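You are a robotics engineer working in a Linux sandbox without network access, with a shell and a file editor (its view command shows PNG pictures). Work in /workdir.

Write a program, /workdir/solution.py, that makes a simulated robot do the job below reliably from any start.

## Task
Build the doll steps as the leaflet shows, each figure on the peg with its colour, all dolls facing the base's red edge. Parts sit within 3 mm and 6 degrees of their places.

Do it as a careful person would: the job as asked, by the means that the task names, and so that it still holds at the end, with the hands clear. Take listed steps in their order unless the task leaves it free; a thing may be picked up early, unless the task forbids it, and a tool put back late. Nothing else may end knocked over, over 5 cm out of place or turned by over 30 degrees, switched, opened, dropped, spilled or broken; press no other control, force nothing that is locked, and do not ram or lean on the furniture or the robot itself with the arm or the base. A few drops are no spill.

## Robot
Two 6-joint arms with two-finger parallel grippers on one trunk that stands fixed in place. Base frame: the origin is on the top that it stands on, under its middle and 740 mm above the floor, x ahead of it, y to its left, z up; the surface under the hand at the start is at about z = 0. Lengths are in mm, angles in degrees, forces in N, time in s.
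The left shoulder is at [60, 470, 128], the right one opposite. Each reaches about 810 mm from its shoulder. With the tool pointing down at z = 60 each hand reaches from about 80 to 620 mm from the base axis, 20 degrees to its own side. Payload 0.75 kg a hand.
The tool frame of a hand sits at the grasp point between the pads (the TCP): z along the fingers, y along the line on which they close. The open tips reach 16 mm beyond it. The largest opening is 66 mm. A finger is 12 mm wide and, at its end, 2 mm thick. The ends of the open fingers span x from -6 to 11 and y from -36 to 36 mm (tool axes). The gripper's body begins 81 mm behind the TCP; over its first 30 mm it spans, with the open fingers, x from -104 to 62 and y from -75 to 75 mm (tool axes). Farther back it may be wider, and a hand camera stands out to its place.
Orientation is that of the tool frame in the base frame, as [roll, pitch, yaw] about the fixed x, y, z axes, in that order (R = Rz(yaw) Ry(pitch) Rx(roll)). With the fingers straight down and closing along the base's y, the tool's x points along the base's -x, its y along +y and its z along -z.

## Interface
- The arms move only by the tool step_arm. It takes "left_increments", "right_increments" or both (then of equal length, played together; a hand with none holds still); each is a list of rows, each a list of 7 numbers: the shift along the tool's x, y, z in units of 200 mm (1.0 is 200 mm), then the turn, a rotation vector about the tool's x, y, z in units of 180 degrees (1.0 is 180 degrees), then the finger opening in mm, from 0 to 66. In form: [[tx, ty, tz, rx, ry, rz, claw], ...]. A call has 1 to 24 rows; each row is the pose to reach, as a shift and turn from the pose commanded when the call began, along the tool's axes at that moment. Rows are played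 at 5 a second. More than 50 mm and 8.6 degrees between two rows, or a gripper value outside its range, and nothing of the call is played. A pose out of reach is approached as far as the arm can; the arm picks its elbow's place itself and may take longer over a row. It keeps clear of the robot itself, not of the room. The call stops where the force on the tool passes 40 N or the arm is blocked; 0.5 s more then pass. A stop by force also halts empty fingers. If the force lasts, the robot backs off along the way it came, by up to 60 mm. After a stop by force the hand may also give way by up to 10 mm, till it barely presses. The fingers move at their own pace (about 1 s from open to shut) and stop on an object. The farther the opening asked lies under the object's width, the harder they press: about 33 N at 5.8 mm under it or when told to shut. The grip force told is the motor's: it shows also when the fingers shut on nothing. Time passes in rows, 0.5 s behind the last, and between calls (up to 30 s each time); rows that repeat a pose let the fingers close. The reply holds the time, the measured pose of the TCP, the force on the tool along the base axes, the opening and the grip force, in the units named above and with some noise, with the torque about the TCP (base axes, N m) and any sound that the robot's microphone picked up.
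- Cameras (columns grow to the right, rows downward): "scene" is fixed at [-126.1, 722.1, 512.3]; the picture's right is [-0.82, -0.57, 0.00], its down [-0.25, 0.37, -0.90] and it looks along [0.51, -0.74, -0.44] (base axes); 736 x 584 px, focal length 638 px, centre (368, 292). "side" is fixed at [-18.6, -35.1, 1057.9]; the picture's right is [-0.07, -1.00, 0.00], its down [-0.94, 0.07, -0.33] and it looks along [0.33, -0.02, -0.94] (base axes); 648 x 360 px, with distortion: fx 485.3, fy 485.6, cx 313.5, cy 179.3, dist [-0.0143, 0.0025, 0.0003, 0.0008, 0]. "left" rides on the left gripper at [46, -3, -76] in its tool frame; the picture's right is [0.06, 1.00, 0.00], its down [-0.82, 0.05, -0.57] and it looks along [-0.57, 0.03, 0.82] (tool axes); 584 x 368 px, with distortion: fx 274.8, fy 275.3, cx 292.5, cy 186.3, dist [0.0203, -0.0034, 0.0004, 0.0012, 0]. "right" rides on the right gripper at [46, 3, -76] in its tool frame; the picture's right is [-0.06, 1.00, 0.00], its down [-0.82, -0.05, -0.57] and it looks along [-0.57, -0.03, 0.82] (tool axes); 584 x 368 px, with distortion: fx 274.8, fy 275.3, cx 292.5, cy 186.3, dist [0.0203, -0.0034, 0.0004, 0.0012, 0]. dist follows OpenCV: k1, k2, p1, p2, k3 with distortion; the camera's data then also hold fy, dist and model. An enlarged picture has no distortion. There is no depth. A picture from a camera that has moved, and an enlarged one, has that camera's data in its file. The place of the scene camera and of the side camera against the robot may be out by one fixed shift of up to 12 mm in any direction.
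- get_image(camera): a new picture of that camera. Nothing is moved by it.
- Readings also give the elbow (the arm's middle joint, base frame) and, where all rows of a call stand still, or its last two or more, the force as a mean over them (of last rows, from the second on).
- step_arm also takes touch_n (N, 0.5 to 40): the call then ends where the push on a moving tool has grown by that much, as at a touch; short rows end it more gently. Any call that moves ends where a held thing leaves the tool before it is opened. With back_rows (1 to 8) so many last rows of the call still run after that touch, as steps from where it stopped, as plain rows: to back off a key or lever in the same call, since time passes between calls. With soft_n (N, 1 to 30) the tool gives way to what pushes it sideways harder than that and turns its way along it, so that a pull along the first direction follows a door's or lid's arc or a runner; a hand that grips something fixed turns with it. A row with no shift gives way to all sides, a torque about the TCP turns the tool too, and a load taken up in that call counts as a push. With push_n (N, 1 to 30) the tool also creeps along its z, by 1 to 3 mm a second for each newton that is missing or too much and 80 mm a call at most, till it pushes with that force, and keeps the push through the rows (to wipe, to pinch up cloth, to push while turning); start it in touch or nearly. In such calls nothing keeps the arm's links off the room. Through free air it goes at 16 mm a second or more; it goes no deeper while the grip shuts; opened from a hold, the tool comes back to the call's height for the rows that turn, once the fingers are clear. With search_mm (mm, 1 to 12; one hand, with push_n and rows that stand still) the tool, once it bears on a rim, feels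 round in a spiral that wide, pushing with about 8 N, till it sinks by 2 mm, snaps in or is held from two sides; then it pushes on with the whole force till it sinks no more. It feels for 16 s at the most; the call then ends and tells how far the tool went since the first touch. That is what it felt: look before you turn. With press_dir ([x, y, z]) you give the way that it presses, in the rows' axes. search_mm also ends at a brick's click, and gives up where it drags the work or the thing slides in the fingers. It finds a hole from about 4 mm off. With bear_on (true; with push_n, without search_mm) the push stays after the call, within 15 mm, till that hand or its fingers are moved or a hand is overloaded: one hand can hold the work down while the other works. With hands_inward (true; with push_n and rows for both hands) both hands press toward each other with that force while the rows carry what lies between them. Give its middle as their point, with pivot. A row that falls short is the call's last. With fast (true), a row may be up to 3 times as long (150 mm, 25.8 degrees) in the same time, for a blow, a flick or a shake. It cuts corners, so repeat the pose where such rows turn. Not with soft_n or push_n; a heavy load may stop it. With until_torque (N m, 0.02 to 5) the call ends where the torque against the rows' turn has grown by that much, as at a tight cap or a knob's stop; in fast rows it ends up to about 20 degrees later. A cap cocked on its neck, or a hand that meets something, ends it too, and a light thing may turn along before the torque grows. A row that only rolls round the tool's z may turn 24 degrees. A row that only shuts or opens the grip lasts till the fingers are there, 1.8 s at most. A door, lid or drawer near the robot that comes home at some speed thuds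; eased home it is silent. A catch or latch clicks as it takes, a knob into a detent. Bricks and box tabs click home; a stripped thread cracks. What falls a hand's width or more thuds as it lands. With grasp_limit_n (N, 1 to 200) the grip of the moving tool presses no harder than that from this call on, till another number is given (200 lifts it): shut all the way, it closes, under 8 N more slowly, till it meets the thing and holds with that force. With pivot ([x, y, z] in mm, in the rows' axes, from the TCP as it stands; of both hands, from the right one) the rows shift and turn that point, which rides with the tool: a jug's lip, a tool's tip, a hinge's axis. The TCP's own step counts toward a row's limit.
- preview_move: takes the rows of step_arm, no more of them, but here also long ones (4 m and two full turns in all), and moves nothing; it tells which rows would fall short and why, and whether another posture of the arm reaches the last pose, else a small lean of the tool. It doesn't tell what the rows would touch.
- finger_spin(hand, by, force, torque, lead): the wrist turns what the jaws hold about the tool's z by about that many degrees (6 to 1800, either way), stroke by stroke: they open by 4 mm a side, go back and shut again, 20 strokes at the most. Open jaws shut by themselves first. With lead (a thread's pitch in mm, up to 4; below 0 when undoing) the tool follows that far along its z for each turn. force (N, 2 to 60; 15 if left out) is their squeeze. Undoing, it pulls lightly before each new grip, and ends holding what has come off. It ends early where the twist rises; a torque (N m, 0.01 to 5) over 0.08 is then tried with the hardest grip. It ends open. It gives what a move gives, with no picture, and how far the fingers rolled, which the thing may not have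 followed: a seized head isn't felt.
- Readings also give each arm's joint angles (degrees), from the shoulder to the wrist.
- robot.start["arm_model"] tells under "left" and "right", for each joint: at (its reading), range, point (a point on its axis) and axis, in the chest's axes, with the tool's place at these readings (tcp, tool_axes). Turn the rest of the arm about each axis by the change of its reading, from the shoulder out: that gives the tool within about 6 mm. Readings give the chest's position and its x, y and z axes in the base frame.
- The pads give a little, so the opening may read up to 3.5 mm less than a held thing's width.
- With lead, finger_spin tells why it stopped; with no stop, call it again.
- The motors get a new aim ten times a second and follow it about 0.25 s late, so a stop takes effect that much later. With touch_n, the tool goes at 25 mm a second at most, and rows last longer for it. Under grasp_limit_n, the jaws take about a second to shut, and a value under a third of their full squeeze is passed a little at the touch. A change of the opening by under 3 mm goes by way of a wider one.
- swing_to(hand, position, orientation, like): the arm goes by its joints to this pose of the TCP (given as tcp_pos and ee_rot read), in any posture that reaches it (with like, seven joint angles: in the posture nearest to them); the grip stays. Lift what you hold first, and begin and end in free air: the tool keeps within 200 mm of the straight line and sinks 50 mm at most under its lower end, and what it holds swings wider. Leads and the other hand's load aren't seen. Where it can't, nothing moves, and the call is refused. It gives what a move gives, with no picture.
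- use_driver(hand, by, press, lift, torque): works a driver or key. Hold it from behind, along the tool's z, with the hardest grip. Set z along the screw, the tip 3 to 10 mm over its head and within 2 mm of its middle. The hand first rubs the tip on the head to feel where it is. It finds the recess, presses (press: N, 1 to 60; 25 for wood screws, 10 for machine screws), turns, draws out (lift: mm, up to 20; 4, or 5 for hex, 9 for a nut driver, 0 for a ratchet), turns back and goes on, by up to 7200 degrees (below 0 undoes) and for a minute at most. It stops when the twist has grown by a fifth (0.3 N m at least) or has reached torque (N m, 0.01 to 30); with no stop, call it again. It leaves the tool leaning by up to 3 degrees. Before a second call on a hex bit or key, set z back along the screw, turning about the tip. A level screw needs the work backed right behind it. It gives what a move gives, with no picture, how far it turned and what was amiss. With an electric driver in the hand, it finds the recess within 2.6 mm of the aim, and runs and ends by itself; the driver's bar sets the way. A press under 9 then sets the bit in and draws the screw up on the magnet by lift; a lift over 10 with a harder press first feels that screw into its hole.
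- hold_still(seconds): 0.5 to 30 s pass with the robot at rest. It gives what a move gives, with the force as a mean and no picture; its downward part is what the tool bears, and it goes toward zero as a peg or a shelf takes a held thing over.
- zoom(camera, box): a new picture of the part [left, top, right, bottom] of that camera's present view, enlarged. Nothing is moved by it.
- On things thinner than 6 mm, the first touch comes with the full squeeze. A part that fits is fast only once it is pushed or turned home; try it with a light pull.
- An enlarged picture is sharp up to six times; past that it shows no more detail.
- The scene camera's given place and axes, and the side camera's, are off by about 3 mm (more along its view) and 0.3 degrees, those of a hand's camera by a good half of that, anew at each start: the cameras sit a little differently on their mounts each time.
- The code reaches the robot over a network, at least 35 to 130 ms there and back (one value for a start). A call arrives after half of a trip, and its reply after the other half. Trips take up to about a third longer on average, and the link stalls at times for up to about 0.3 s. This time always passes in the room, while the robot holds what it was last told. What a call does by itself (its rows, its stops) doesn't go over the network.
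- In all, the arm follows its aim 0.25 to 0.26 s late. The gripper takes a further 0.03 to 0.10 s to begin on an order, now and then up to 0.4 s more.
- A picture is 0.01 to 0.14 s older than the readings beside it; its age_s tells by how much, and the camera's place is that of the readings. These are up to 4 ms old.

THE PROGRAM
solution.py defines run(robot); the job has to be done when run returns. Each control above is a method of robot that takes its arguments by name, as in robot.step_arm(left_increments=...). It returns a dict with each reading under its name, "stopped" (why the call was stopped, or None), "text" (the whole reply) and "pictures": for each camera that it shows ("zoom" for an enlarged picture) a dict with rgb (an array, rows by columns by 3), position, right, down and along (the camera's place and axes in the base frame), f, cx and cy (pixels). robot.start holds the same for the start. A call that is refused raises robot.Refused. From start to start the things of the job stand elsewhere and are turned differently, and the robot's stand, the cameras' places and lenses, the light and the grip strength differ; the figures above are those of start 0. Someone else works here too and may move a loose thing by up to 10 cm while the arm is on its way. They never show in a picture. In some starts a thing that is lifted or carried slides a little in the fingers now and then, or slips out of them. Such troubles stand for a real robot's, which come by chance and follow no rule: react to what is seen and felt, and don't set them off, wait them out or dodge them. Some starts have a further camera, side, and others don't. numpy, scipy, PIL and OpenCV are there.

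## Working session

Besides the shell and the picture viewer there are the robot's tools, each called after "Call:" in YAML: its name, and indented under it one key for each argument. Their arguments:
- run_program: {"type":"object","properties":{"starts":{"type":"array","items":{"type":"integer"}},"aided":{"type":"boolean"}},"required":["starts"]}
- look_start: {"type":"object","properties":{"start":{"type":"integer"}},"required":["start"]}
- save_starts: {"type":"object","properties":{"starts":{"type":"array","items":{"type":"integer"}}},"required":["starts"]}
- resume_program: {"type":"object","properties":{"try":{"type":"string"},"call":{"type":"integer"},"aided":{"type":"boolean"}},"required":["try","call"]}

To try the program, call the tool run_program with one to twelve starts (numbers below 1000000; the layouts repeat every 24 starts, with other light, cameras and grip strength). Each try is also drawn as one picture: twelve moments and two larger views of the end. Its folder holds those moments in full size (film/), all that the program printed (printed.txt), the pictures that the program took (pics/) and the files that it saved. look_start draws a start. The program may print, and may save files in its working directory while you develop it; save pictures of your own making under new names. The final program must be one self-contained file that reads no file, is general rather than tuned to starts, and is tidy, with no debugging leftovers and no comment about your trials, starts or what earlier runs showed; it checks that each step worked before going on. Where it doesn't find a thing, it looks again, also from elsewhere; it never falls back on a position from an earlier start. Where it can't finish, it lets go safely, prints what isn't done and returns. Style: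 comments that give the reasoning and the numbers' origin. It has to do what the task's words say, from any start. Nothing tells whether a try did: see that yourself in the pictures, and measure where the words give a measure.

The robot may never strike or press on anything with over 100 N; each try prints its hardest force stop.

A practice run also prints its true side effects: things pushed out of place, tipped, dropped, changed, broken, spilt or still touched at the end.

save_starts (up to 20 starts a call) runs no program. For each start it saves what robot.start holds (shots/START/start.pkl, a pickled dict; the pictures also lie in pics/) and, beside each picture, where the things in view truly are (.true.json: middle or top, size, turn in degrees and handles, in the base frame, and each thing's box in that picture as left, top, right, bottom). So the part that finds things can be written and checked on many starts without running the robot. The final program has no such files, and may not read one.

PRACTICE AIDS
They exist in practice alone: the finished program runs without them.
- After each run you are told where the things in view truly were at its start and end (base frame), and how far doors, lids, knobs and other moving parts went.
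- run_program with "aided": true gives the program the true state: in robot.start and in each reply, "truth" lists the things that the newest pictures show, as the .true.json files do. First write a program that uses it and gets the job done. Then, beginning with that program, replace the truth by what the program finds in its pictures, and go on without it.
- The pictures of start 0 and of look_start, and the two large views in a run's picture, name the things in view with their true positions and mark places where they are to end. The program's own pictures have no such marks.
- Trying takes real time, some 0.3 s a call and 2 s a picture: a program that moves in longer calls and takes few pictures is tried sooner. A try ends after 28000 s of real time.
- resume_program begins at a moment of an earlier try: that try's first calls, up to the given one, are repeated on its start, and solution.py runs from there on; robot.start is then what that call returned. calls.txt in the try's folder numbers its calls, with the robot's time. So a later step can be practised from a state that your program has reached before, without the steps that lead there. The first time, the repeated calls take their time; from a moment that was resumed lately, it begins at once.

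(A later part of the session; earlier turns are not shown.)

```bash
cd /workdir; cat src/k_plan.py
```

```text
from j_search import *


def figure_grasps(figure):
    """The ways to hold a figure as it now lies. Widths are those that the shut fingers read."""
    if figure.upright:
        # A doll is taken by its head, the pot by its belly; at 25 degrees the camera sees the face.
        for turn, tilt in product(range(-180, 180, 15), (25, 33, 17, 42, 8, -12, -25)):
            # Tilted back and gripping with the fingertips, the hand gets nearest to its own foot.
            cost, tips = abs(tilt - 25) / 10, shift(-6, 0, -6) if tilt < 0 else np.eye(4)
            if figure.kind == "doll":
                yield Grasp(cost + abs(turn) / 60, down((0, 0, HEAD_Z), 90 + turn, tilt) @ tips, 19, 37)
            else:
                yield Grasp(cost, down((0, 0, 23), 90, tilt) @ tips, 32, 48, turn * DEG)
        return
    # From above, with the fingertips. Fingers that point to its foot can stand it up: at the best tilt, the
    # hand's housing clears the ground while the figure lies, and the camera does when it stands.
    # A doll is taken by the waist, or by the hem where something else is close to that.
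    best, holds = (52, [(0, 31, 21), (4, 10, 29)]) if figure.kind == "doll" else (57, [(0, 19, 32)])
    spin = np.arctan2(-figure.T[2, 0], figure.T[2, 1]) + np.pi
    for (cost, height, width), aside, tilt, roll, short, extra in product(
            holds, (0, -15, 15, -30, 30), (best, best - 8, best + 10, 90, 115, 130), (0, np.pi), (6, 9, 12), (20, 13)):
        cost += abs(aside) / 10 + abs(tilt - best) / 20 + roll / 3 + short / 6 - extra / 10
        yield Grasp(cost, down((0, 0, height), 90, tilt) @ flat(0, 0, -short, roll), width, width + extra,
                    spin + aside * DEG)


@cache
def working_grasps(kind):
    """The ways to hold a side, a tread or the arch for its joint: from above, over its centre of mass."""
    if kind == "tread":
        # Rolled a little, the palm keeps off the arch in the next rack. Off its rack, the grip is shallower.
        return [Grasp(abs(x) / 25 + heading / 180 + abs(tilt - 20) / 10 + abs(roll) / 10 + (z - 11) / 3,
                      down((x, 0, z + 0.4 * abs(roll)), heading, tilt) @ pose(rot_x(roll * DEG)), 51, OPEN)
                for x, z, heading, tilt, roll in product((0, -25, 25), (11, 18.7), (0, 180), (20, 28, 12, 38),
                                                         (0, -5, 5, -7, 7))]
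    points, across, width = ([(0, 15, 55), (0, 30, 85)], 90, 8) if kind == "side" else ([(0, 0, 94)], 0, 7)
    return [Grasp(k + flip / 180 + abs(tilt - 22) / 10, down(point, across + flip, tilt), width, width + 17)
            for (k, point), flip, tilt in product(enumerate(points), (0, 180), (22, 30, 12, 40))]


@cache
def passing_grasps(kind):
    """The ways to pick up such a part when it has fallen over, and to hold it for the other hand."""
    x, y, z = np.eye(3)
    # Each is a point, the way of the fingers, the line on which they close, and the width there.
    if kind == "tread":
        holds = [((at, 0, 4 - 7 * k), k * z, y, 51) for at, k in product((-65, 65), (-1, 1))]
    elif kind == "side":
        holds = [((0, 15, 20), z, x, 8), ((0, 55, 40), -y, x, 8)]
        for k in (-1, 1):
            holds += [((12.5 * k, 54, 84), -k * x, y, 53), ((12.5 * k, -40, 17.5), -k * x, z, 34)]
    else:
        holds = []
        for a, k in product(np.array([90, 55, 125, 25, 155]) * DEG, (-1, 1)):
            point, out = arch_line(a), unit(64 * np.cos(a) * x + SIDE_X * np.sin(a) * z)
            holds += [(point + 12 * k * y, -k * y, out, 17), (point, k * out, y, 7)]
    return [Grasp(3 + abs(tilt) / 20 + short, pose(np.c_[np.cross(line, way), line, way] @ rot_y(tilt * DEG), point)
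                  @ flat(0, 0, -short, roll), width, min(width + 18, OPEN))
            for (point, way, line, width), tilt, roll, short in product(holds, (0, -20, 20), (0, np.pi), (0, 1.5, 3))]


def hands_apart(one, other):
    """The room between two hands that hold the same part with these grasps."""
    a, b = hand_balls(one.opening), hand_balls(other.opening)
    return np.min(cdist(apply(one.T, a[:, :3]), apply(other.T, b[:, :3])) - a[:, 3:] - b[:, 3])


class Planner(Search):
    """Choosing a grasp and the place to go with it."""

    # Half the base's diagonal, 158 mm, fits between the racks only round this point of the tray.
    HUB = shift(0, -15, TRAY_TOP)

    def site(self):
        """Where the steps are built. Turned by 30 degrees, their front looks at the right shoulder, and
        the left arm lays the treads along their length. Both arms reach best on the robot's middle line."""
        x, y, z = (self.tray.T @ self.HUB)[:3, 3]
        return self.base.T if self.base.seated else flat(x, y - np.clip(y, -12, 12), z, -30 * DEG)

    def base_path(self):
        """The base's way to its site in steps of 12 mm or 5 degrees: to the hub, round, and on."""
        hub, site = (self.tray.T @ self.HUB)[:3, 3], self.site()
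        yaw = yaw_of(self.base.T)
        turn = wrap(yaw_of(site) - yaw)
        stops = [np.r_[self.base.T[:2, 3], hub[2], yaw], np.r_[site[:3, 3], yaw + turn]]
        if abs(turn) > 12 * DEG:
            stops[1:1] = [np.r_[hub, yaw], np.r_[hub, yaw + turn]]
        path = stops[:1]
        for a, b in zip(stops, stops[1:]):
            path += list(np.linspace(a, b, int(np.linalg.norm((b - a) / [12, 12, 12, 5 * DEG]) + 1.8))[1:])
        return [flat(*p) for p in path]

    def by_the_foot(self, points):
        """Whether figures at these points are so near the right arm's foot that the guard may bar the hand."""
        return np.linalg.norm((points - self.right.shoulder)[..., :2], axis=-1) < 160

    def in_the_way(self, points, spare=0):
        """Whether figures at these points would be swept by the base, or not stand handy in front of the steps."""
        points = np.c_[points[:, :2], np.full(len(points), TRAY_TOP + 10)]
        swept = np.min([self.base.shape.distance(apply(inv(T), points)) for T in self.base_path()], 0)
        return (swept < 45 + spare) | (apply(inv(self.site()), points)[:, 1] > -135 - spare) | self.by_the_foot(points)

    def neighbours(self, part, within):
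        """The loose figures within so many mm of the part, the nearest first."""
        loose = [f for f in self.figures.values() if f is not part and f in self.things and not f.seated]
        away = {f: part.shape.distance(apply(inv(part.T), [f.middle]))[0] for f in loose}
        return sorted((f for f in loose if away[f] < within), key=away.get)

    def spots(self, figure):
        """Up to twelve free and level places for a figure, the best first, each with its cost."""
        xy = np.array(list(product(range(130, 541, 15), range(-520, 0, 15))), float)
        ring = 22 * np.array([(np.cos(a), np.sin(a)) for a in np.arange(16) * np.pi / 8])
        heights = Ground([self.room, self.tray]).under(xy[:, None] + np.vstack([ring, ring / 2, [0, 0]]))
        z = np.where(heights[:, 0] > TRAY_TOP / 2, TRAY_TOP, 0)
        column = np.stack([np.c_[xy, z + height, np.full(len(z), 30)] for height in (15, 50)], 1)
        free = self.room_for(column, (self.room, self.tray, figure)).min(1) + 30
        # At 330 mm from its shoulder, the right hand can come from nearly all sides.
        cost = abs(np.linalg.norm(xy - self.right.shoulder[:2], axis=1) - 330) / 70 + (70 - free) / 12
        good = (abs(heights - z[:, None]).max(1) < 1.5) & (free > 34) & ~self.in_the_way(xy, 15)
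        chosen = []
        for i in np.flatnonzero(good)[np.argsort(cost[good])]:
            if len(chosen) < 12 and all(np.linalg.norm(xy[i] - p[:2]) > 50 for _, p in chosen):
                chosen.append((cost[i], np.r_[xy[i], z[i]]))
        return chosen

    def fits(self, arm, part, T, width, ignore=()):
        """The hand's clearance when it brings the part to, or takes it from, the tool pose T."""
        return self.reach(arm, [T, T @ shift(0, 0, -22), T @ BACK, shift(0, 0, LIFT + 3) @ T], width, [part, *ignore])

    def stopovers(self, part):
        """Where a figure can be put down on the way to its peg, as groups of poses, the best group first.

        It stands where the right hand can take it from the front, as it has to for the peg; or it stands; or,
        if it can't be stood up from where it lies, it lies where the right hand can do that; or it lies elsewhere.
        """
        handy, upright, turnable, lying = groups = [], [], [], []
        grasp = next(figure_grasps(part))
        front = down((0, 0, HEAD_Z if part.kind == "doll" else 23), 90, 25)
        for (cost, p), turn in product(self.spots(part), range(-180, 180, 30)):
            away, cost = np.arctan2(*(p - self.right.shoulder)[1::-1]), cost + abs(turn) / 90
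            T = flat(*p, away + (turn - 90) * DEG)
            ready = self.fits(self.right, part, T @ front, 50) > (8 if part.kind == "doll" else 2)
            (handy if ready else upright).append((cost, T))
            if not part.upright:
                R = rot_z(away + np.pi + turn * DEG - np.arctan2(part.T[1, 2], part.T[0, 2])) @ part.T[:3, :3]
                lowest = np.min((part.shape.points - part.shape.centre) @ R[2])
                T = pose(R, p - [0, 0, lowest] - R @ part.shape.centre)
                # It may roll a little when let go, so the grasp has to work at other headings too.
                ready = all(self.fits(self.right, part, shift(*p) @ flat(0, 0, 0, roll * DEG) @ shift(*-p) @ T
                                      @ flat(0, 0, 0, grasp.spin) @ grasp.T @ shift(0, 0, -3), grasp.opening) > 0.3
                            for roll in (-12, 12))
                # Chance has a say, so that a figure is not laid on the same place for ever.
                (turnable if ready else lying).append((cost + (2 - ready) * self.rng.uniform(), T))
        return [[T for _, T in sorted(group, key=lambda c: c[0])] for group in groups]

    def can_seat(self, arm, part, grasp, seat):
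        """A part goes in with the hand over its middle, and a doll with its face toward the camera."""
        hold = grasp.T
        if hold[2, 2] > -np.cos(44 * DEG) or abs(hold[0, 3]) > 40:
            return False
        if part.figure and (arm is not self.right or abs(hold[1, 1]) > np.sin(50 * DEG) or hold[0, 1] > 0):
            return False
        return self.fits(arm, part, seat @ hold, grasp.width + 12) > 0.5

    def seaters(self, arm, part, seat):
        return [g for g in sorted(working_grasps(part.kind), key=lambda g: g.cost) if self.can_seat(arm, part, g, seat)]

    def options(self, part, ignore=()):
        """The grasps that an arm can reach now, the best first."""
        found = []
        grasps = figure_grasps(part) if part.figure else working_grasps(part.kind) + passing_grasps(part.kind)
        for grasp, arm in product(grasps, self.arms):
            T = part.T @ flat(0, 0, 0, grasp.spin) @ grasp.T
            room = self.fits(arm, part, T, grasp.opening, ignore) if T[2, 2] < -0.5 else -1
            if room > 0.3:
                usual = self.left if part.kind in ("tread", "arch") else self.right
                found.append((grasp.cost + max(6 - room, 0) / 3 + 2 * (arm is not usual), arm, grasp))
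        return [(arm, grasp) for _, arm, grasp in sorted(found, key=lambda o: o[0])]

    def plans(self, part, seat, ignore=()):
        """Each arm and grasp with which the part can go on: straight to the seat if possible, else
        a figure to a stopover and a large part to the other hand."""
        options = self.options(part, ignore)
        if seat is not None:
            yield from ((arm, grasp) for arm, grasp in options if self.can_seat(arm, part, grasp, seat))
        if not part.figure:
            seaters = {arm: self.seaters(self.other(arm), part, seat)[:20] for arm in self.arms}
            yield from sorted(options, key=lambda o: not any(hands_apart(o[1], g) > 12 for g in seaters[o[0]]))
            return
        for group in self.stopovers(part) if options else ():
            for arm, grasp in options[:60]:
                spin = flat(0, 0, 0, grasp.spin)
                if any(self.fits(arm, part, (T if T[2, 2] > 0.99 else T @ spin) @ grasp.T, grasp.width + 12) > 1.5
                       for T in group):
                    yield arm, grasp

    def takeovers(self, giver, seat):
        """Grasps with which the other hand can take over what the giver holds: first those for the
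        joint, then those that leave room for the giver to take it back for the joint."""
        part, hold = giver.held, giver.grasp
        yield from [g for g in self.seaters(self.other(giver), part, seat) if hands_apart(hold, g) > 12][:6]
        back = self.seaters(giver, part, seat)[:6]
        rooms = [(min(hands_apart(hold, g), max(hands_apart(g, b) for b in back), 25) - g.cost
                  - np.linalg.norm(g.T[:3, 3] - part.shape.skin[0].mean(0)) / 20, g)
                 for g in passing_grasps(part.kind) if back and hands_apart(hold, g) > 12]
        yield from [g for _, g in sorted(rooms, key=lambda r: -r[0])[:8]]

    def meeting(self, giver, grasp):
        """A tool pose for the giver, in free air, at which the other hand reaches the grasp; or None."""
        part, taker, found = giver.held, self.other(giver), []
        for turn in Rotation.random(2500, self.rng).as_matrix():
            T = pose(turn, self.rng.uniform((200, -100, 150), (400, 100, 300)) - turn @ part.shape.centre)
            q = []
            for arm, hold in ((giver, giver.grasp.T), (taker, grasp.T)):
                q += [arm.solve(T @ hold @ back, spare=8) for back in (np.eye(4), BACK) if all(p is not None for p in q)]
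            if any(p is None for p in q) or max(np.max(abs(q[k] - q[k + 1])) for k in (0, 2)) > 35 * DEG:
                continue
            ours, theirs = self.balls(giver, q[0], OPEN), taker.balls(q[3], OPEN)
            links = np.min(cdist(ours[:, :3], theirs[-13:, :3]) - ours[:, 3:] - theirs[-13:, 3])
            if min(links, self.room_for(np.vstack([ours, theirs]), [part]).min()) > 30:
                # Little swinging of the part, and a taker that looks down, as it was calibrated.
                found.append((np.linalg.norm(q[0] - giver.q) + 2 * (T @ grasp.T)[2, 2], T @ giver.grasp.T))
        return min(found, key=lambda f: f[0])[1] if found else None

    def sweep(self, arm, figure):
        """A held side's pose behind a figure, and the level push that takes the figure off the arm's foot.

        The side's lower edge runs 5 mm above the tray, where it still catches a figure that lies on the table.
        """
        side, middle = arm.held, figure.middle
        out, found = (middle - arm.shoulder) * [1, 1, 0], []
        level = Ground([self.room, self.tray]).under(middle[:2])
        for turn, length in product(range(-90, 91, 15), (140, 110, 80, 50)):
            way = rot_z(turn * DEG) @ unit(out)
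            # The figure must not be jammed against anything, such as the tray's rim.
            track = [(*(middle + s * way)[:2], 16 + (level > 17) * level, 15) for s in range(20, length + 30, 10)]
            room = self.room_for(np.array(track), [self.room, figure, side]).min()
            behind = middle - way * (np.max((middle - apply(figure.T, figure.shape.points)) @ way) + 10)
            cost = max(210 - np.linalg.norm(out + length * way), 0) / 20 + length / 100 + 5 / (abs(room) + 1)
            # The side's end reaches past the figure's middle. Its other end may be raised, over the neighbours.
            for past, pitch, end in product((60, 26, 12, 6, 2), (0, 15, 30, 45), (-1, 1)):
                high = past * np.tan(pitch * DEG)
                start = (flat(*behind[:2], TRAY_TOP + 5, np.arctan2(way[1], way[0]) + np.pi * (end * turn < 0))
                         @ shift(0, end * past, 0) @ pose(rot_x(-end * pitch * DEG)) @ shift(0, -end * 81, 0))
                if room > 0 and TRAY_TOP + high < middle[2] + 10:
                    found.append((cost + abs(turn) / 60 + high / 8 + 6 / past, start, length * way))
        for _, start, push in sorted(found, key=lambda f: f[0]):
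            poses = [shift(0, 0, 70) @ start, *(shift(*s * push) @ start for s in np.linspace(0, 1, 8))]
            if self.reach(arm, [T @ inv(side.local) for T in poses], arm.width, [side, figure]) > 4:
                edges = np.vstack([apply(T, side.shape.points[::5]) for T in poses])
                if self.room_for(np.c_[edges, np.zeros(len(edges))], [side, figure]).min() > 4:
                    return start, push
        raise NoWay(f"there is no room to push the {figure.name} out")

    def base_stroke(self):
        """The arm, the grasp on a groove's outer wall, and the poses of the longest drag along the path."""
        path, best = self.base_path(), (1, None)
        for arm, x, y, heading, tilt in product(self.arms[::-1], (-122.5, 122.5), (0, -30, 30, -60, 60), (-90, 90), (25, 10)):
            T, steps = down((x, y, BASE_TOP + 9), heading, tilt), 0
            while steps < len(path) and self.reach(
                    arm, [path[max(steps - 1, 0)] @ T, path[steps] @ T, path[steps] @ T @ BACK], 15, [self.base]) > 2:
                steps += 1
            if steps > best[0]:
                best = (steps, (arm, Grasp(0, T, 11, 15), path[:steps]))
            if steps == len(path):
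                break
        if best[1] is None:
            raise NoWay("no hand reaches the base")
        return best[1]
```

```bash
cd /workdir; cat src/l_job.py
```

```text
from k_plan import *


class Job(Planner):
    """The leaflet's steps, each checked, and what to do when one fails."""

    def __init__(self, robot):
        super().__init__(robot)
        self.robot, self.pending = robot, set()
        # For each part in the leaflet's order: what carries it, and its place on that.
        self.places = {side: (self.base, shift(x, 0, GROOVE_FLOOR)) for side, x in zip(self.sides, (-SIDE_X, SIDE_X))}
        for tread, y, top in zip(self.treads, STEP_YS, STEP_TOPS):
            self.places[tread] = (self.base, shift(0, y, top))
        self.places[self.arch] = (self.treads[-1], shift(0, ARCH_Y, TREAD_TOP))
        for tread in self.treads[::-1]:
            for paint, x in reversed(TREADS[tread.name][1].items()):
                self.places[self.figures[paint]] = (tread, shift(x, PEG_Y, TREAD_TOP))

    def seat(self, part):
        carrier, place = self.places[part]
        # A tread goes by the pegs of the two sides, which have some play in their grooves.
        return (between(*(s.T for s in self.sides), 0.5) if part.kind == "tread" else carrier.T) @ place

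    def check(self, part):
        """Notes and tells whether the part, as last measured, is home: to 3 mm and 3.5 degrees."""
        off = inv(self.seat(part)) @ part.T
        marks = JOINTS[part.kind].marks
        turned = part.kind != "pot" and abs(yaw_of(off)) + max(part.yaw_doubt - 2 * DEG, 0) > 3.5 * DEG
        TRACE("check", part.name, six(off) / spread(1, 1), part.yaw_doubt / DEG)
        part.seated = np.linalg.norm(apply(off, marks) - marks, axis=1).max() < 3 and off[2, 2] > 0.997 and not turned
        if part.seated:
            part.put(part.T, self.places[part][0])
        return part.seated

    def mount(self, arm, seat, carrier):
        """Puts the held part into a joint, lets go, and measures where it has come to rest."""
        part = arm.held
        self.insert(arm, seat)
        self.release(arm, carrier)
        part.put(seat() @ flat(0, 0, 0, yaw_of(inv(seat()) @ part.T) * part.figure), carrier)
        self.confirm([self.eyes.snap(a) for a in self.arms], part, part.doubt(part.T, 2, 0 if part.figure else 2))
        if part.kind == "doll":
            part.yaw_doubt += 2 * DEG
            self.read_face(arm, part)

    def put_aside(self, arm):
        """Takes the held part to its rack or a stopover, as the hand really holds it, or else back."""
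        part = arm.held
        rack = None if part.figure else self.tray.T @ shift(*RACKS[part.name])
        for T in [*(sum(self.stopovers(part), []) if part.figure else [rack]), part.taken_from]:
            if T is part.taken_from or self.fits(arm, part, T @ arm.grasp.T, arm.grasp.opening) > 0.3:
                try:
                    TRACE("aside", part.name, T[:3, 3], yaw_of(T) / DEG, T[2, 2])
                    # The sides' and the arch's racks are as tight as their joints.
                    if T is rack and part.kind != "tread":
                        return self.mount(arm, lambda: self.tray.T @ shift(*RACKS[part.name]), self.tray)
                    return self.set_down(arm, T)
                except NoWay:
                    if arm.held is None:
                        raise
        raise NoWay(f"there is no place to put the {part.name} down")

    def hand_over(self, giver):
        """Passes a large part to the other hand in mid-air, which is how a fallen one is righted."""
        part, taker = giver.held, self.other(giver)
        for grasp in self.takeovers(giver, self.seat(part)):
            T = self.meeting(giver, grasp)
            TRACE("meeting", part.name, giver.name, six(grasp.T) / spread(1, 1), None if T is None else six(T) / spread(1, 1))
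            if T is not None:
                with suppress(NoWay):
                    self.make_room(giver, T)
                    self.travel(giver, T)
                    self.pick(taker, part, grasp)
                    self.release(giver, taker.hand)
                if taker.held:
                    return taker
        raise NoWay(f"the {part.name} can't be handed over")

    def take(self, part, seat):
        """Picks the part up by the best plan that the arm can travel to; tells which arm has it."""
        near = self.neighbours(part, 85)
        # If figures hem the part in, they are moved first; if they are stuck too, they may be brushed.
        for ignore in ((), near):
            failed = []
            for arm, grasp in self.plans(part, seat, ignore):
                # Six grasps are tried at the most, and none that is much like one that failed.
                T = part.T @ flat(0, 0, 0, grasp.spin) @ grasp.T
                if any(max(gap(T, other)) < 10 for other in failed):
                    continue
                part.spin(grasp.spin)
                TRACE("take", part.name, arm.name, six(grasp.T) / spread(1, 1), grasp.cost)
                try:
                    part.taken_from = part.T
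                    self.pick(arm, part, grasp, LIFT)
                    self.lift(arm)
                    return arm
                except NoWay as why:
                    TRACE("noway", why)
                    if arm.held:
                        return arm
                    part.spin(-grasp.spin)
                    failed.append(T)
                if len(failed) == 6:
                    break
            for figure in near:
                if not ignore and figure not in self.pending and self.options(part, [figure]):
                    self.persist(figure, self.move_aside)
                    return None
        raise NoWay(f"no hand reaches the {part.name}")

    def examine(self, part):
        """Before a figure is taken, its pose has to be known well enough to choose the grasp."""
        if part.figure and not part.upright:
            self.seek(part)
        if part.figure and (part.yaw_doubt > 12 * DEG or not part.upright):
            self.inspect(part)

    def move_aside(self, figure):
        self.examine(figure)
        arm = self.take(figure, None)
        if arm:
            self.put_aside(arm)
        return arm is not None

    def clear(self, figure):
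        """Tells whether the figure is out of the way; if not, it is carried toward the right arm."""
        if not self.in_the_way(figure.middle[None])[0]:
            return True
        self.move_aside(figure)
        return False

    def clear_figures(self):
        """The nearest first, as they may bar the way to the others; then those that could not be had."""
        figures = sorted(self.figures.values(), key=lambda f: np.linalg.norm(f.middle - self.right.shoulder))
        for figure in [f for f in figures if not self.persist(f, self.clear)]:
            if figure in self.things and self.options(figure):
                self.persist(figure, self.clear)

    def rake(self, side, figure):
        """Takes a side out of its groove, pushes the figure along with it, and puts it back."""
        arm = self.take(side, self.seat(side))
        if arm is None:
            return False
        with suppress(NoWay):
            start, push = self.sweep(arm, figure)
            TRACE("sweep", figure.name, figure.middle, start[:3, 3], yaw_of(start) / DEG, push)
            self.travel(arm, shift(0, 0, 70) @ start @ inv(side.local))
            self.confirm([self.eyes.snap(arm)], side)
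            T = start @ inv(side.local)
            self.line(arm, shift(0, 0, 66) @ T, within=1.5)
            self.line(arm, T, shift(*push) @ T, step=5)
            figure.put(shift(*push) @ figure.T, self.tray)
            self.line(arm, shift(*0.9 * push) @ T, shift(0, 0, 70) @ shift(*0.9 * push) @ T, step=8)
        self.mount(arm, lambda: self.seat(side), self.base)
        return True

    def rake_figures(self):
        """The robot keeps its hand off its own foot, so a figure that is still there is pushed out with a side."""
        for figure in list(self.figures.values()) * 3:
            if figure in self.things and self.by_the_foot(figure.middle):
                for other in self.neighbours(figure, 125):
                    self.persist(other, self.move_aside)
                self.persist(self.sides[1], lambda side: self.rake(side, figure))
                with suppress(Trouble):
                    self.seek(figure)
                self.persist(figure, self.clear)

    def set_base(self, base):
        """One stroke of sliding the base over the felt, if it is not at its site yet."""
        def level():
            return flat(*base.T[:2, 3], TRAY_TOP, yaw_of(base.T))

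        self.inspect(base)
        TRACE("base", base.T[:3, 3], yaw_of(base.T) / DEG)
        base.seated = np.all(np.less(gap(base.T, self.site()), (10, 6)))
        if base.seated:
            return True
        arm, grasp, path = self.base_stroke()
        TRACE("stroke", arm.name, len(path), len(self.base_path()), six(grasp.T) / spread(1, 1))
        self.pick(arm, base, grasp)
        for k in range(1, len(path), 4):
            self.line(arm, *(T @ inv(base.local) for T in path[k:k + 4]), step=20)
            self.confirm([self.eyes.snap(arm)], base)
        # The wrist and the pads give under the felt's drag, so the hand aims past the end by what is missing.
        goal = path[-1] @ inv(base.local)
        for _ in range(2):
            goal = path[-1] @ inv(level()) @ goal
            TRACE("short", gap(level(), path[-1]))
            if np.all(np.less(gap(level(), path[-1]), (5, 2.5))) or self.reach(arm, [goal], 15, [base]) < 0:
                break
            self.line(arm, goal, step=10)
            self.confirm([self.eyes.snap(arm)], base)
        self.release(arm, self.tray)
        base.put(level(), self.tray)
        return False

    def assemble(self, part):
        """One carry of a part toward its place, if it is not there yet."""
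        self.examine(part)
        if self.check(part):
            return True
        arm = self.take(part, self.seat(part))
        if arm is None:
            return False
        if part.kind == "pot":
            part.spin(np.arctan2(*-inv(part.local)[:2, 1][::-1]))
        for _ in range(3):
            if not part.figure and not self.can_seat(arm, part, arm.grasp, self.seat(part)):
                arm = self.hand_over(arm)
        if part.yaw_doubt < 4 * DEG and self.can_seat(arm, part, arm.grasp, self.seat(part)):
            self.mount(arm, lambda: self.seat(part), self.places[part][0])
            return self.check(part)
        self.put_aside(arm)
        return False

    def let_go(self, arm):
        """Frees a hand after a mishap. What it still holds is put aside, or else lowered where it is."""
        part = arm.held
        if part and abs(arm.width - arm.held_width) < 5 and part is not self.base:
            with suppress(NoWay):
                self.line(arm, shift(0, 0, 20) @ arm.hand.T, step=6)
            try:
                return self.put_aside(arm)
            except Trouble as trouble:
                print(f"While putting it aside: {trouble}.")
        if arm.held:
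            self.things.remove(part)
            R = rot_z(yaw_of(part.T)) if part.upright else part.T[:3, :3]
            rest = pose(R, self.ground().rest(part.shape, R[None], part.middle[None, :2])[0])
            self.things.append(part)
            if abs(arm.width - arm.held_width) < 5 and rest[2, 3] < part.T[2, 3]:
                with suppress(Trouble):
                    self.line(arm, rest @ arm.grasp.T, step=5)
            part.put(rest, self.tray)
            arm.held = None
        arm.play([arm.aim], max(arm.grip, arm.width + 12))
        if self.room_for(arm.balls(arm.q, arm.width)).min() < 25:
            with suppress(NoWay):
                self.line(arm, arm.hand.T @ shift(0, 0, -20), arm.hand.T @ BACK, step=10)

    def recover(self, part):
        """Looks for a part after a mishap, first where it should be."""
        if part in self.things:
            with suppress(Trouble):
                return self.inspect(part)
        self.seek(part)
        self.inspect(part)

    def persist(self, part, step):
        """Repeats step(part) till it reports success, with a fresh look after each mishap."""
        self.pending.add(part)
        astray, mishaps, blocked, done = part not in self.things, 0, 0, False
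        for _ in range(14):
            try:
                if astray:
                    self.recover(part)
                astray, done = False, step(part)
            except Trouble as trouble:
                print(f"Trying again, as {trouble}.")
                TRACE("TROUBLE", part.name, trouble)
                reply = self.robot.hold_still(seconds=1)
                for arm in sorted(self.arms, key=lambda a: a.held is not None):
                    arm.take(reply)
                    with suppress(Trouble):
                        self.let_go(arm)
                # What was twice out of reach or out of sight will be so a third time.
                blocked += isinstance(trouble, NoWay) or part not in self.things
                astray, mishaps = True, mishaps + 1
            if done or mishaps == 6 or blocked == 2:
                break
        self.pending.remove(part)
        return done

    def review(self, part):
        self.inspect(part)
        return self.check(part) or self.assemble(part)

    def build(self):
        for arm in self.arms:
            arm.sync()
        self.take_stock()
        self.clear_figures()
        if not (self.persist(self.base, self.set_base) and all(self.persist(s, self.assemble) for s in self.sides)):
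            return
        # With the sides out of their rack, the figures that stood behind them can be reached.
        self.clear_figures()
        self.rake_figures()
        for part in self.places:
            # Figures stand each for itself; all else carries what follows.
            if not self.persist(part, self.assemble) and part.kind in ("side", "tread"):
                return
        # A later move may have brushed a figure, so each is looked at once more.
        for figure in self.figures.values():
            self.persist(figure, self.review)


def run(robot):
    job = Job(robot)
    TRACE("job", job)
    try:
        job.build()
    except Trouble as trouble:
        print(f"Giving up, as {trouble}.")
    for arm in job.arms:
        with suppress(Trouble):
            if arm.held:
                job.let_go(arm)
            job.park(arm)
    missing = [part.name for part in job.places if not part.seated]
    print("Not in place: " + ", ".join(missing) + "." if missing else "The doll steps are built.")
```

```bash
cd /workdir; cat src/j_search.py src/f_find.py
```

```text
from i_hands import *

# Hand poses (x, y, z, heading, tilt) whose pictures together show the table as far as the arms reach.
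OVERVIEW = {"left": [(250, 310, 300, 15, -15), (370, 130, 270, -45, 0), (260, 50, 300, 30, -15),
                     (310, 460, 300, -120, -15), (290, 520, 300, -105, -15)],
            "right": [(310, -120, 270, 60, 0), (170, -190, 270, 0, -15), (230, -270, 300, 0, -15),
                      (400, -420, 300, 60, -15), (360, -460, 300, 105, -15), (350, -540, 300, 120, -15),
                      (320, -540, 270, 15, -15)]}
# The ways a part can lie: turns about its x and y, and how far each may vary (degrees).
RESTS = {"base": [(0, 0, 0, 0)], "tread": [(0, 0, 0, 0), (0, 0, 6, 4), (180, 0, 6, 4)],
         "side": [(0, 0, 0, 0), (0, 90, 5, 6), (0, -90, 5, 6)], "arch": [(0, 0, 0, 0), (90, 0, 8, 4)],
         "doll": [(0, 0, 0, 0), (98, 0, 0, 0), (80, 0, 12, 0)], "pot": [(0, 0, 0, 0), (104, 0, 0, 0), (80, 0, 12, 0)]}


class Search(Hands):
    """Finding the tray and the parts, at the start and whenever one has gone astray."""

    def __init__(self, robot):
        super().__init__(robot)
        self.base = Part("base", "base", base_shape())
        self.sides = [Part(name, "side", side_shape()) for name in ("first side", "second side")]
        self.treads = [Part(name, "tread", tread_shape(*colours)) for name, colours in TREADS.items()]
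        self.arch = Part("arch", "arch", arch_shape())
        self.figures = {paint: Part("pot", "pot", pot_shape()) if paint == GREY else
                        Part(name + " doll", "doll", doll_shape(paint)) for name, paint in FIGURES.items()}
        self.racked = [*self.sides, *self.treads, self.arch]

    def still(self, view):
        """Frees a view from its hand, so that it stays true when the arm moves on."""
        view.hand = Body("past hand", None, view.hand.T)
        return view

    def overview(self, calibrated=True, raised=0):
        views = []
        for arm in self.arms:
            self.park(self.other(arm))
            for x, y, z, heading, tilt in OVERVIEW[arm.name]:
                for higher in (raised, raised + 50):
                    try:
                        self.travel(arm, down((x, y, z + higher), heading, tilt), OPEN)
                    except NoWay:
                        continue
                    view = self.eyes.snap(arm)
                    if calibrated:
                        self.measure([view])
                    views.append(self.still(view))
                    break
        return views

    def balance(self, arm, views):
        """Sets a camera's colours by the grey felt. Whatever the camera's cast, the common tints in view
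        are those of grey things and of wood, and grey is the colder."""
        rgb = np.vstack([cv2.blur(v.rgb, (5, 5))[::3, ::3][v.free[::3, ::3]] for v in views])
        rgb = rgb[np.all((rgb > 25) & (rgb < 235), 1)]
        tint = np.log(rgb[:, ::2] / rgb[:, 1:2])
        some = self.rng.choice(tint, 2000)
        crowd = np.sum(cdist(some, some) < 0.05, 1)
        mode = min(some[crowd > crowd.max() / 4], key=lambda t: t[0] - t[1])
        for _ in range(4):
            near = np.linalg.norm(tint - mode, axis=1) < 0.1
            mode = np.median(tint[near], 0)
        # The pale wall and the leaflet share that tint; the felt is the darker third.
        gain = (110 / np.percentile(rgb[near, 1], 33) / np.exp([mode[0], 0, mode[1]])).astype(np.float32)
        self.eyes.gain[arm] *= gain
        for view in views:
            view.brighten(gain)

    def find_tray(self, views):
        """The three coloured treads in their rack give the tray away; its edges then fix the arms.

        Tells whether it was found, that is, in at least a third of each camera's views.
        """
        treads = Shape()
        for name, (paint, _) in TREADS.items():
            treads.box(paint, (-124, 124), (-26, 26), (0, TREAD_TOP), shift(*RACKS[name]))
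        treads.done()
        ground = Ground([Body("rack", slab_shape((0, 800), (-700, 700), treads.lo[2]), np.eye(4))])
        guesses = [best_poses(treads, RESTS["base"], [Evidence(v, [self.room], True)], ground, count=1)[0]
                   for v in views]
        order = np.argsort([-score for _, score in guesses])
        self.tray.local = guesses[order[0]][0]
        self.things = [self.tray, *self.racked]
        for part in self.racked:
            part.local, part.parent = shift(*RACKS[part.name]), self.tray
        # The first round teaches the filter; the others place each view with all that it has learnt.
        left = [views[k] for k in order]
        for last in (False, False, True):
            for view in views if last else list(left):
                view.hand.local = self.eyes.predict(view, self.eyes.state)
                result = self.eyes.locate([view], {}, self.things, self.things, learn=not last)
                TRACE("fit", [view], result)
                if not last and result.found > 0.5:
                    left.remove(view)
        return all(3 * sum(v.arm is arm for v in left) <= 2 * sum(v.arm is arm for v in views) for arm in self.arms)

    def find_leaflet(self, views):
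        """The leaflet leans somewhere along the tray's back edge, where it is in the hands' way."""
        leaflet, tries = Body("leaflet", leaflet_shape(), np.eye(4), self.tray), []
        for x in range(-300, 301, 40):
            leaflet.local = shift(x, 212, 0) @ pose(rot_x(-30 * DEG))
            doubt = leaflet.doubt(self.tray.T @ shift(x, 212, 0), (20, 6, 0), (2, 0, 3))
            tries.append((fit(views, {leaflet: doubt}, [leaflet], [leaflet, *self.things]).score, leaflet.local))
        TRACE("leaflet", np.array([t[0] for t in tries]).round())
        leaflet.local = max(tries, key=lambda t: t[0])[1]
        self.things.append(leaflet)

    def ground(self):
        """What a part can rest on; nothing stays on top of the arch or of a figure."""
        return Ground([self.room] + [b for b in self.things
                                     if not (isinstance(b, Part) and (b.figure or b is self.arch))])

    def find(self, parts, views, near=None):
        """Searches the views for parts whose places are unknown, and adds those found to the things."""
        ground = self.ground()
        evidence = [Evidence(v, [self.room, *self.things], not parts[0].figure) for v in views]

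        def search(part):
            return best_poses(part.shape, RESTS[part.kind], evidence, ground, near)

        # The surest is settled first, and its pixels then speak for no other.
        for part in sorted(parts, key=lambda p: -search(p)[0][1]) if parts[1:] else parts:
            guesses = search(part)
            first = apply(guesses[0][0], part.shape.centre)
            # Figures have one shape and colours of their own, so a strong score settles a figure's place.
            sure = part.figure and guesses[0][1] > 0.8
            traced = [(score, *self.trace(part, T, views)) for T, score in guesses
                      if score > 0.1 and not (sure and np.linalg.norm(apply(T, part.shape.centre) - first) > 45)]
            # Colours alone can mistake a part's ends, or one wood for another, so the edges have most of the say.
            _, support, T = max(traced, key=lambda t: (t[0] + 0.2) * t[1] ** 3, default=(0, 0, None))
            TRACE("found", part.name, first, guesses[0][1], support,
                  *(() if T is None else (apply(T, part.shape.centre), np.arccos(T[2, 2].clip(-1, 1)) / DEG)))
            if sure or support > 0.45:
                part.put(T, self.tray)
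                part.seated, part.yaw_doubt = False, np.pi * (part.kind == "doll")
                self.things.append(part)
                for e in evidence:
                    e.explain(part)

    def trace(self, part, T, views):
        """The share of a part's edges that the views bear out near the guess T, and its pose then."""
        body = Part(part.name, part.kind, part.shape)
        body.local = T
        lean = 0 if part is self.base or part.figure and body.upright else 3
        for mm, degrees in ((3, 6), (1.5, 3)) if part.figure else ((12, 6), (3, 2)):
            doubt = body.level_doubt(mm, degrees, lean * (0.4 if part.figure else 2), lean)
            result = fit(views, {body: doubt}, [body], [body, *self.things])
        return result.support[body] * result.seen[body] / (result.seen[body] + 30), body.T

    def take_stock(self):
        """Finds everything. Till then, the hands keep above 150 mm, the height of the racked parts."""
        for raised in (0, 35):
            self.things, self.fog = [], [Body("fog", slab_shape((150, 700), (-660, 660), 150), np.eye(4))]
            views = self.overview(False, raised)
            for arm in self.arms:
                self.eyes.seat_camera(arm, [v for v in views if v.arm is arm])
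                self.balance(arm, [v for v in views if v.arm is arm])
            if self.find_tray(views):
                break
        else:
            raise Trouble("the tray was not found")
        self.fog = []
        self.find_leaflet(views)
        result = fit(views, {p: p.level_doubt(1.5, 0.7) for p in self.racked}, self.racked, self.things)
        TRACE("fit", views[:1], result)
        self.find([self.base], views)
        if self.base not in self.things:
            # What has not been found may still be in the way.
            self.fog = [Body("fog", slab_shape((150, 700), (-660, 660), 90), np.eye(4))]
            views += self.overview(raised=20)
            self.fog = []
            self.find([self.base], views)
        if self.base not in self.things:
            raise Trouble("the base was not found")
        self.find(list(self.figures.values()), views)

    def look(self, points, distances, prefer=None, ignore=(), swap=False):
        """Brings a camera to bear on the points: the right one, unless they lie far to the left."""
        for arm in self.arms if (points[:, 1].mean() > 130) != swap else self.arms[::-1]:
            for _ in range(2):
                try:
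                    return arm, self.face(arm, points, distances, (0, 15, 30, 45), prefer, ignore)
                except NoWay:
                    self.park(self.other(arm))
        raise NoWay("there is no place to look from")

    def look_round(self, part, headings):
        """One more view of the ground round a lost part's last place, from a heading not yet used."""
        place = np.r_[part.middle[:2], self.ground().under(part.middle[:2]) + 20]
        # A part is moved by 100 mm at the most; one that falls may roll about as far.
        wide = 100 + part.shape.radius
        ring = place + [(r * np.cos(a), r * np.sin(a), 0) for r in (20, 0.6 * wide) for a in np.arange(6) * 60 * DEG]
        self.fog = [Body("fog", Shape().disc(WOOD, *place[:2], 0, place[2] + part.shape.hi[2], wide).done(), np.eye(4))]
        try:
            arm, heading = self.look(ring, (230, 290, 350, 420), swap=len(headings) == 2,
                                     prefer=lambda h: sum(4 * np.exp(-abs(wrap(h - k))) for k in headings))
        finally:
            self.fog = []
        headings.append(heading)
        view = self.eyes.snap(arm)
        self.measure([view])
        return self.still(view)

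    def seek(self, part):
        """Finds a part anew: round its last place, from up to four sides, and failing that everywhere."""
        views, headings, before = [], [], part.middle
        riders = [b for b in self.things if b.rides_on(part)]
        self.things = [b for b in self.things if b not in riders]
        for _ in range(4 if riders else 0):
            with suppress(NoWay):
                views.append(self.look_round(part, headings))
            if len(views) > 1:
                self.find([part], views, (before, 110 + part.shape.radius))
                if part in self.things:
                    break
        if part not in self.things:
            self.find([part], views + self.overview())
        self.things += [b for b in riders if b is not part]
        if part not in self.things:
            raise Trouble(f"the {part.name} is not to be seen")
        # If it has not moved after all, its edges merely show badly in this light.
        if np.linalg.norm(part.middle - before) < 8 and part.upright:
            part.share = 0.35

    def inspect(self, part):
        """A close look at a part, from the front if it is a doll whose heading is known."""
        front = yaw_of(part.T) + np.pi / 2
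        known = part.kind == "doll" and part.upright and part.yaw_doubt < 45 * DEG
        arm, _ = self.look(part.corners(-3), (140, 180, 230) if part.figure else (260, 320),
                           (lambda h: abs(wrap(h - front))) if known else None, [part])
        self.confirm([self.eyes.snap(arm)], part)
        if part.figure:
            self.read_face(arm, part)
from f_eyes import *


# --------------------------------------------------------------------------------------
# Finding a part anew. Each pixel gives the odds that it shows a certain paint rather than
# what is known to lie behind it; a pose is as good as the odds summed over the part's skin.
# --------------------------------------------------------------------------------------
def colour_code(rgb):
    """One of 32 x 32 x 32 cells, on a root scale so that dark colours are told apart too."""
    k = (np.sqrt(np.clip(rgb, 0, 255)) * 2).astype(int)
    return (k[..., 0] * 32 + k[..., 1]) * 32 + k[..., 2]


def colour_shares(codes):
    counts = np.bincount(codes, minlength=32 ** 3).astype(np.float32).reshape(32, 32, 32)
    return gaussian_filter(counts, 0.6).ravel() / (len(codes) + 1)


@cache
def paint_table(gain):
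    """For each paint, the log share of each colour cell under light of all strengths, for a camera's gain."""
    rng, n, table = np.random.default_rng(0), 40000, []
    for colour in COLOURS:
        light = np.exp(rng.normal(-0.45, 0.32, (n, 1)) + rng.normal(0, 0.025, (n, 3)))
        # The wooden table throws warm light on things, and gloss adds white.
        light *= np.exp(rng.exponential(0.08, (n, 1)) * [1, 0.1, -1.2])
        rgb = np.hypot(colour, rng.lognormal(3.3, 0.8, (n, 1))) * light
        table.append(colour_shares(colour_code(np.minimum(rgb, 253 * np.array(gain)))))
    table[HEAD] = 0.6 * table[HEAD] + 0.4 * table[SKIN]
    table[LEAF] = 0.3 * (table[GREEN] + table[GREY] + table[BROWN]) + 0.1 * table[BLACK]
    return np.log(np.array(table) + 1e-6)


class Evidence:
    """A view, held against the scene that is known to be in it.

    The colours to expect of a wide surface are counted in the view itself, which allows for shadows
    and clutter. Where the part sought could fill much of the surface, the known paints serve.
    """

    def __init__(self, view, scene, fills=False):
        self.view, self.camera, self.table = view, view.camera, paint_table(tuple(view.gain))
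        width, height = view.size
        grid = np.stack(np.meshgrid(np.arange(1.5, width + 2, 4), np.arange(1.5, height + 2, 4)), -1)
        depth, label, _ = cast(scene, self.camera[:3, 3], view.rays(grid.reshape(-1, 2)) @ self.camera[:3, :3].T)

        def enlarged(cells):
            return np.kron(cells.reshape(grid.shape[:2]), np.ones((4, 4), cells.dtype))[:height, :width]

        self.depth, self.code, label = enlarged(np.minimum(depth, 1e4)), colour_code(view.rgb), enlarged(label)
        expected = np.full(self.code.shape, 2e-5)
        for paint in np.unique(label[view.free]):
            region = label == paint
            wide = not fills and paint in (NOTHING, WOOD, FELT, WHITE, BLACK) and np.sum(region & view.free) > 5000
            shares = colour_shares(self.code[region & view.free]) if wide else np.exp(self.table[paint])
            # The scene is a few pixels out, so near a border either side's colours are expected.
            region = cv2.dilate(region.astype(np.uint8), np.ones((7, 7))) > 0
            expected[region] = np.maximum(expected[region], shares[self.code[region]])
        self.expected = np.log(expected)

    def odds(self, paint, row, column):
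        return np.clip(self.table[paint, self.code[row, column]] - self.expected[row, column], -2, 3)

    def score(self, shape, R, p, count=150):
        """For many poses: the odds summed over the skin that shows, and the share of it that does."""
        points, paint, normal = (a[:count] for a in shape.skin)
        turn = (self.camera[:3, :3].T @ R).transpose(0, 2, 1)
        X = points @ turn + apply(inv(self.camera), p)[:, None]
        far = np.linalg.norm(X, axis=2)
        pixels = self.view.project(X)
        column, row = np.rint(np.clip(pixels, 0, self.view.size - 1)).astype(int).transpose(2, 0, 1)
        shows = self.view.usable(pixels) & (far < self.depth[row, column] + 10)
        # A point counts by the area that it takes up in the picture, and not at all near the outline.
        shows = shows * np.maximum(-1.7 * np.sum(normal @ turn * X, 2) / far - 0.3, 0)
        return np.mean(shows * self.odds(paint, row, column), 1), shows.mean(1)

    def explain(self, body):
        """Takes a found part's pixels out of the evidence for others."""
        points = apply(inv(self.camera) @ body.T, body.shape.points)
        if points[:, 2].min() > 10:
            self.view = copy(self.view)
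            self.view.hide(points)

    def hints(self, paint):
        """A row for each pixel that speaks for the paint: its weight, the eye, its ray, and how far that goes."""
        row, column = 2 * np.array(np.nonzero(self.view.free[::2, ::2] & (self.depth[::2, ::2] < 900)))
        weight = self.odds(paint, row, column) - 0.8
        rays = self.view.rays(np.c_[column, row]) @ self.camera[:3, :3].T
        return np.c_[weight ** 2, 0 * rays + self.camera[:3, 3], rays, self.depth[row, column]][weight > 0]


class Ground:
    """The height of the scene on a 3 mm grid over the work area."""
    FIRST, LAST = np.array([40.0, -640]), np.array([700.0, 600])

    def __init__(self, scene):
        x, y = np.meshgrid(*(np.arange(a, b + 3, 3) for a, b in zip(self.FIRST, self.LAST)), indexing="ij")
        eye = np.array([0, 0, 1e6])
        rays = unit(np.c_[x.ravel(), y.ravel(), 0 * x.ravel()] - eye)
        far, paint, _ = cast(scene, eye, rays)
        heights = np.clip(eye[2] + far * rays[:, 2], 0, 400).reshape(x.shape)
        # A figure sinks over a peg.
        self.heights = np.where(paint.reshape(x.shape) == PEG, minimum_filter(heights, 5), heights)

    def under(self, xy):
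        at = np.rint((np.clip(xy, self.FIRST, self.LAST) - self.FIRST) / 3).astype(int)
        return self.heights[at[..., 0], at[..., 1]]

    def rest(self, shape, R, xy):
        """Where the shape's origin is when, so turned, it rests with its centre over xy."""
        points = shape.balls[:, :3] - shape.centre
        points = points[::len(points) // 150 + 1] @ R.transpose(0, 2, 1)
        # Drawn in a little, so that a part does not seem to rest on what is merely beside it.
        z = np.max(self.under(xy[:, None] + 0.7 * points[..., :2]) - points[..., 2], 1)
        return np.c_[xy, z] - R @ shape.centre


def best_poses(shape, rests, evidence, ground, near=None, count=12):
    """So many distinct poses that the evidence favours, the best first, with their scores.

    rests lists the ways it may lie, as turns about its x and y and how far these may vary.
    near, a point and a distance, limits the search.
    """
    rng = np.random.default_rng(0)
    points, paints, _ = shape.skin
    rests, guesses = np.array(rests, float) * DEG, []

    def turns(x):
        return Rotation.from_euler("ZXY", x[:, 2:5]).as_matrix()

    def judge(x):
        R = turns(x)
        p = ground.rest(shape, R, x[:, :2])
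        score, shown = np.sum([e.score(shape, R, p) for e in evidence], 0)
        allowed = np.all((x[:, :2] > ground.FIRST) & (x[:, :2] < ground.LAST), 1) & (p[:, 2] < 175)
        if near is not None:
            allowed &= np.linalg.norm(x[:, :2] - near[0][:2], axis=1) < near[1]
        # A pose that fits well should beat one that fits loosely in more views.
        return np.where(allowed, score / np.sqrt(shown + 0.2), -10), p

    # First guesses put a random point of the skin on the ray of a pixel that has its paint.
    for paint in np.flatnonzero(np.bincount(paints) > 0.04 * len(paints)):
        hints, n = np.vstack([e.hints(paint) for e in evidence]), 500
        if len(hints):
            _, eye, ray, far = np.hsplit(rng.choice(hints, n, p=hints[:, 0] / hints[:, 0].sum()), (1, 4, 7))
            x = np.c_[np.zeros((n, 2)), rng.uniform(0, 2 * np.pi, n), rests[rng.integers(len(rests), size=n)]]
            R = turns(x)
            point = (R @ points[rng.choice(np.flatnonzero(paints == paint), n), :, None])[..., 0]
            # It lies before what the ray would hit; how far before follows from the ground beneath it.
            height = (eye + ray * far)[:, 2] + rng.uniform(5, 120, n)
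            for _ in range(3):
                hit = eye + ray * ((height - eye[:, 2]) / np.minimum(ray[:, 2], -0.05))[:, None]
                x[:, :2] = (hit - point + R @ shape.centre)[:, :2]
                height = (ground.rest(shape, R, x[:, :2]) + point)[:, 2]
            guesses.append(x)
    if not guesses:
        return [(np.eye(4), 0.0)]
    x = np.vstack(guesses)
    # The best of each way of lying then climb on their own, in ever smaller random steps.
    score = judge(x)[0]
    x = np.vstack([x[np.argsort(-np.where(np.all(x[:, 3:] == r, 1), score, -20))[:36 // len(rests)]] for r in rests])
    for size, keep in zip((1, 1, 0.7, 0.5, 0.35, 0.25, 0.15, 0.1, 0.06), (36, 24, 16, 12, 8, 6, 4, 3, 1)):
        steps = size * np.c_[np.tile([0.16 * shape.radius] * 2 + [0.25], (len(x), 1)), x[:, 5:], 0 * x[:, 5:]]
        trial = x + steps * rng.normal(size=(min(400 // len(x), 30), len(x), 7))
        trial[0] = x
        score = judge(trial.reshape(-1, 7))[0].reshape(-1, len(x))
        x = trial[score.argmax(0), np.arange(len(x))][np.argsort(-score.max(0))]
        # One whose points lie within a tenth of the part's size of a better one's adds nothing.
        marks = points[:12] @ turns(x).transpose(0, 2, 1) + judge(x)[1][:, None]
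        twins = np.linalg.norm(marks[:, None] - marks, axis=3).mean(2) < 0.2 * shape.radius
        x = x[~np.tril(twins, -1).any(1)][:max(keep, count)]
    return [(pose(R, p), score) for R, score, p in zip(turns(x), *judge(x))]


def facing(doll, view, scene):
    """The turn about its axis that lays the doll's model face on the one in the view, and its doubt.

    The head is unrolled into a map of azimuth and height, on which the turn is a shift.
    """
    azimuth, z = np.meshgrid(np.arange(360) * DEG, np.arange(44.6, 56, 0.3))
    ring = np.sqrt(HEAD_RADIUS ** 2 - (z - HEAD_Z) ** 2)
    out = np.stack([ring * np.sin(azimuth), -ring * np.cos(azimuth), z - HEAD_Z], -1)
    points, eye = apply(doll.T @ shift(0, 0, HEAD_Z), out), view.camera[:3, 3]
    pixels, rays = view.project(apply(inv(view.camera), points)), unit(points - eye)
    free = cast(scene, eye, rays.reshape(-1, 3))[0].reshape(z.shape) > np.linalg.norm(points - eye, axis=2) - 2
    square_on = -np.sum(out @ doll.T[:3, :3].T * rays, 2) / HEAD_RADIUS
    weight = np.clip(3 * square_on - 0.8, 0, 1) * free * view.usable(pixels)
    r, g, b = view.sample(pixels).transpose(2, 0, 1)

    def match(seen, model):
        return np.fft.irfft(np.sum(np.fft.rfft(seen * weight) * np.fft.rfft(model).conj(), 0))

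    # Even in shade, skin is yellower than hair by 35 grey levels; low down, the hair mirrors the dress.
    warm = np.clip((r + g - 2 * b - 36) / 10, -1, 1) * (z > 48)
    score = match(warm, abs(wrap(azimuth)) < HAIRLINE) / np.sum(z[:, 0] > 48)
    # Only the back of the head in view leaves a wide range of turns equally good.
    mean = np.average(np.exp(1j * azimuth[0]), weights=np.exp((score - score.max()) / 2))
    turn, doubt = np.angle(mean), np.sqrt(2 - 2 * min(abs(mean), 1))
    # The eyes, the bindi and the mouth are darker than the skin round them, and sharper marks.
    spots = sum(np.clip(3 * (size - np.hypot(ring * wrap(azimuth - a * DEG), z - h)) + 0.5, 0, 1) for a, h, size in SPOTS)
    light = np.log(g + 10)
    around = [gaussian_filter(x, (5, 10), mode=("nearest", "wrap")) for x in (light * weight, weight)]
    score = match(around[0] / (around[1] + 1e-6) - light, spots) / spots.sum()
    score = np.where(abs(wrap(azimuth[0] - turn)) < 10 * DEG + doubt, score, 0)
    TRACE("facing", doll.name, turn / DEG, doubt / DEG, float(score.max()))
    if score.max() > 0.15:
        return np.angle(np.sum(np.maximum(score - 0.7 * score.max(), 0) * np.exp(1j * azimuth[0]))), 1.5 * DEG
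    return turn, max(doubt, 3 * DEG)
```

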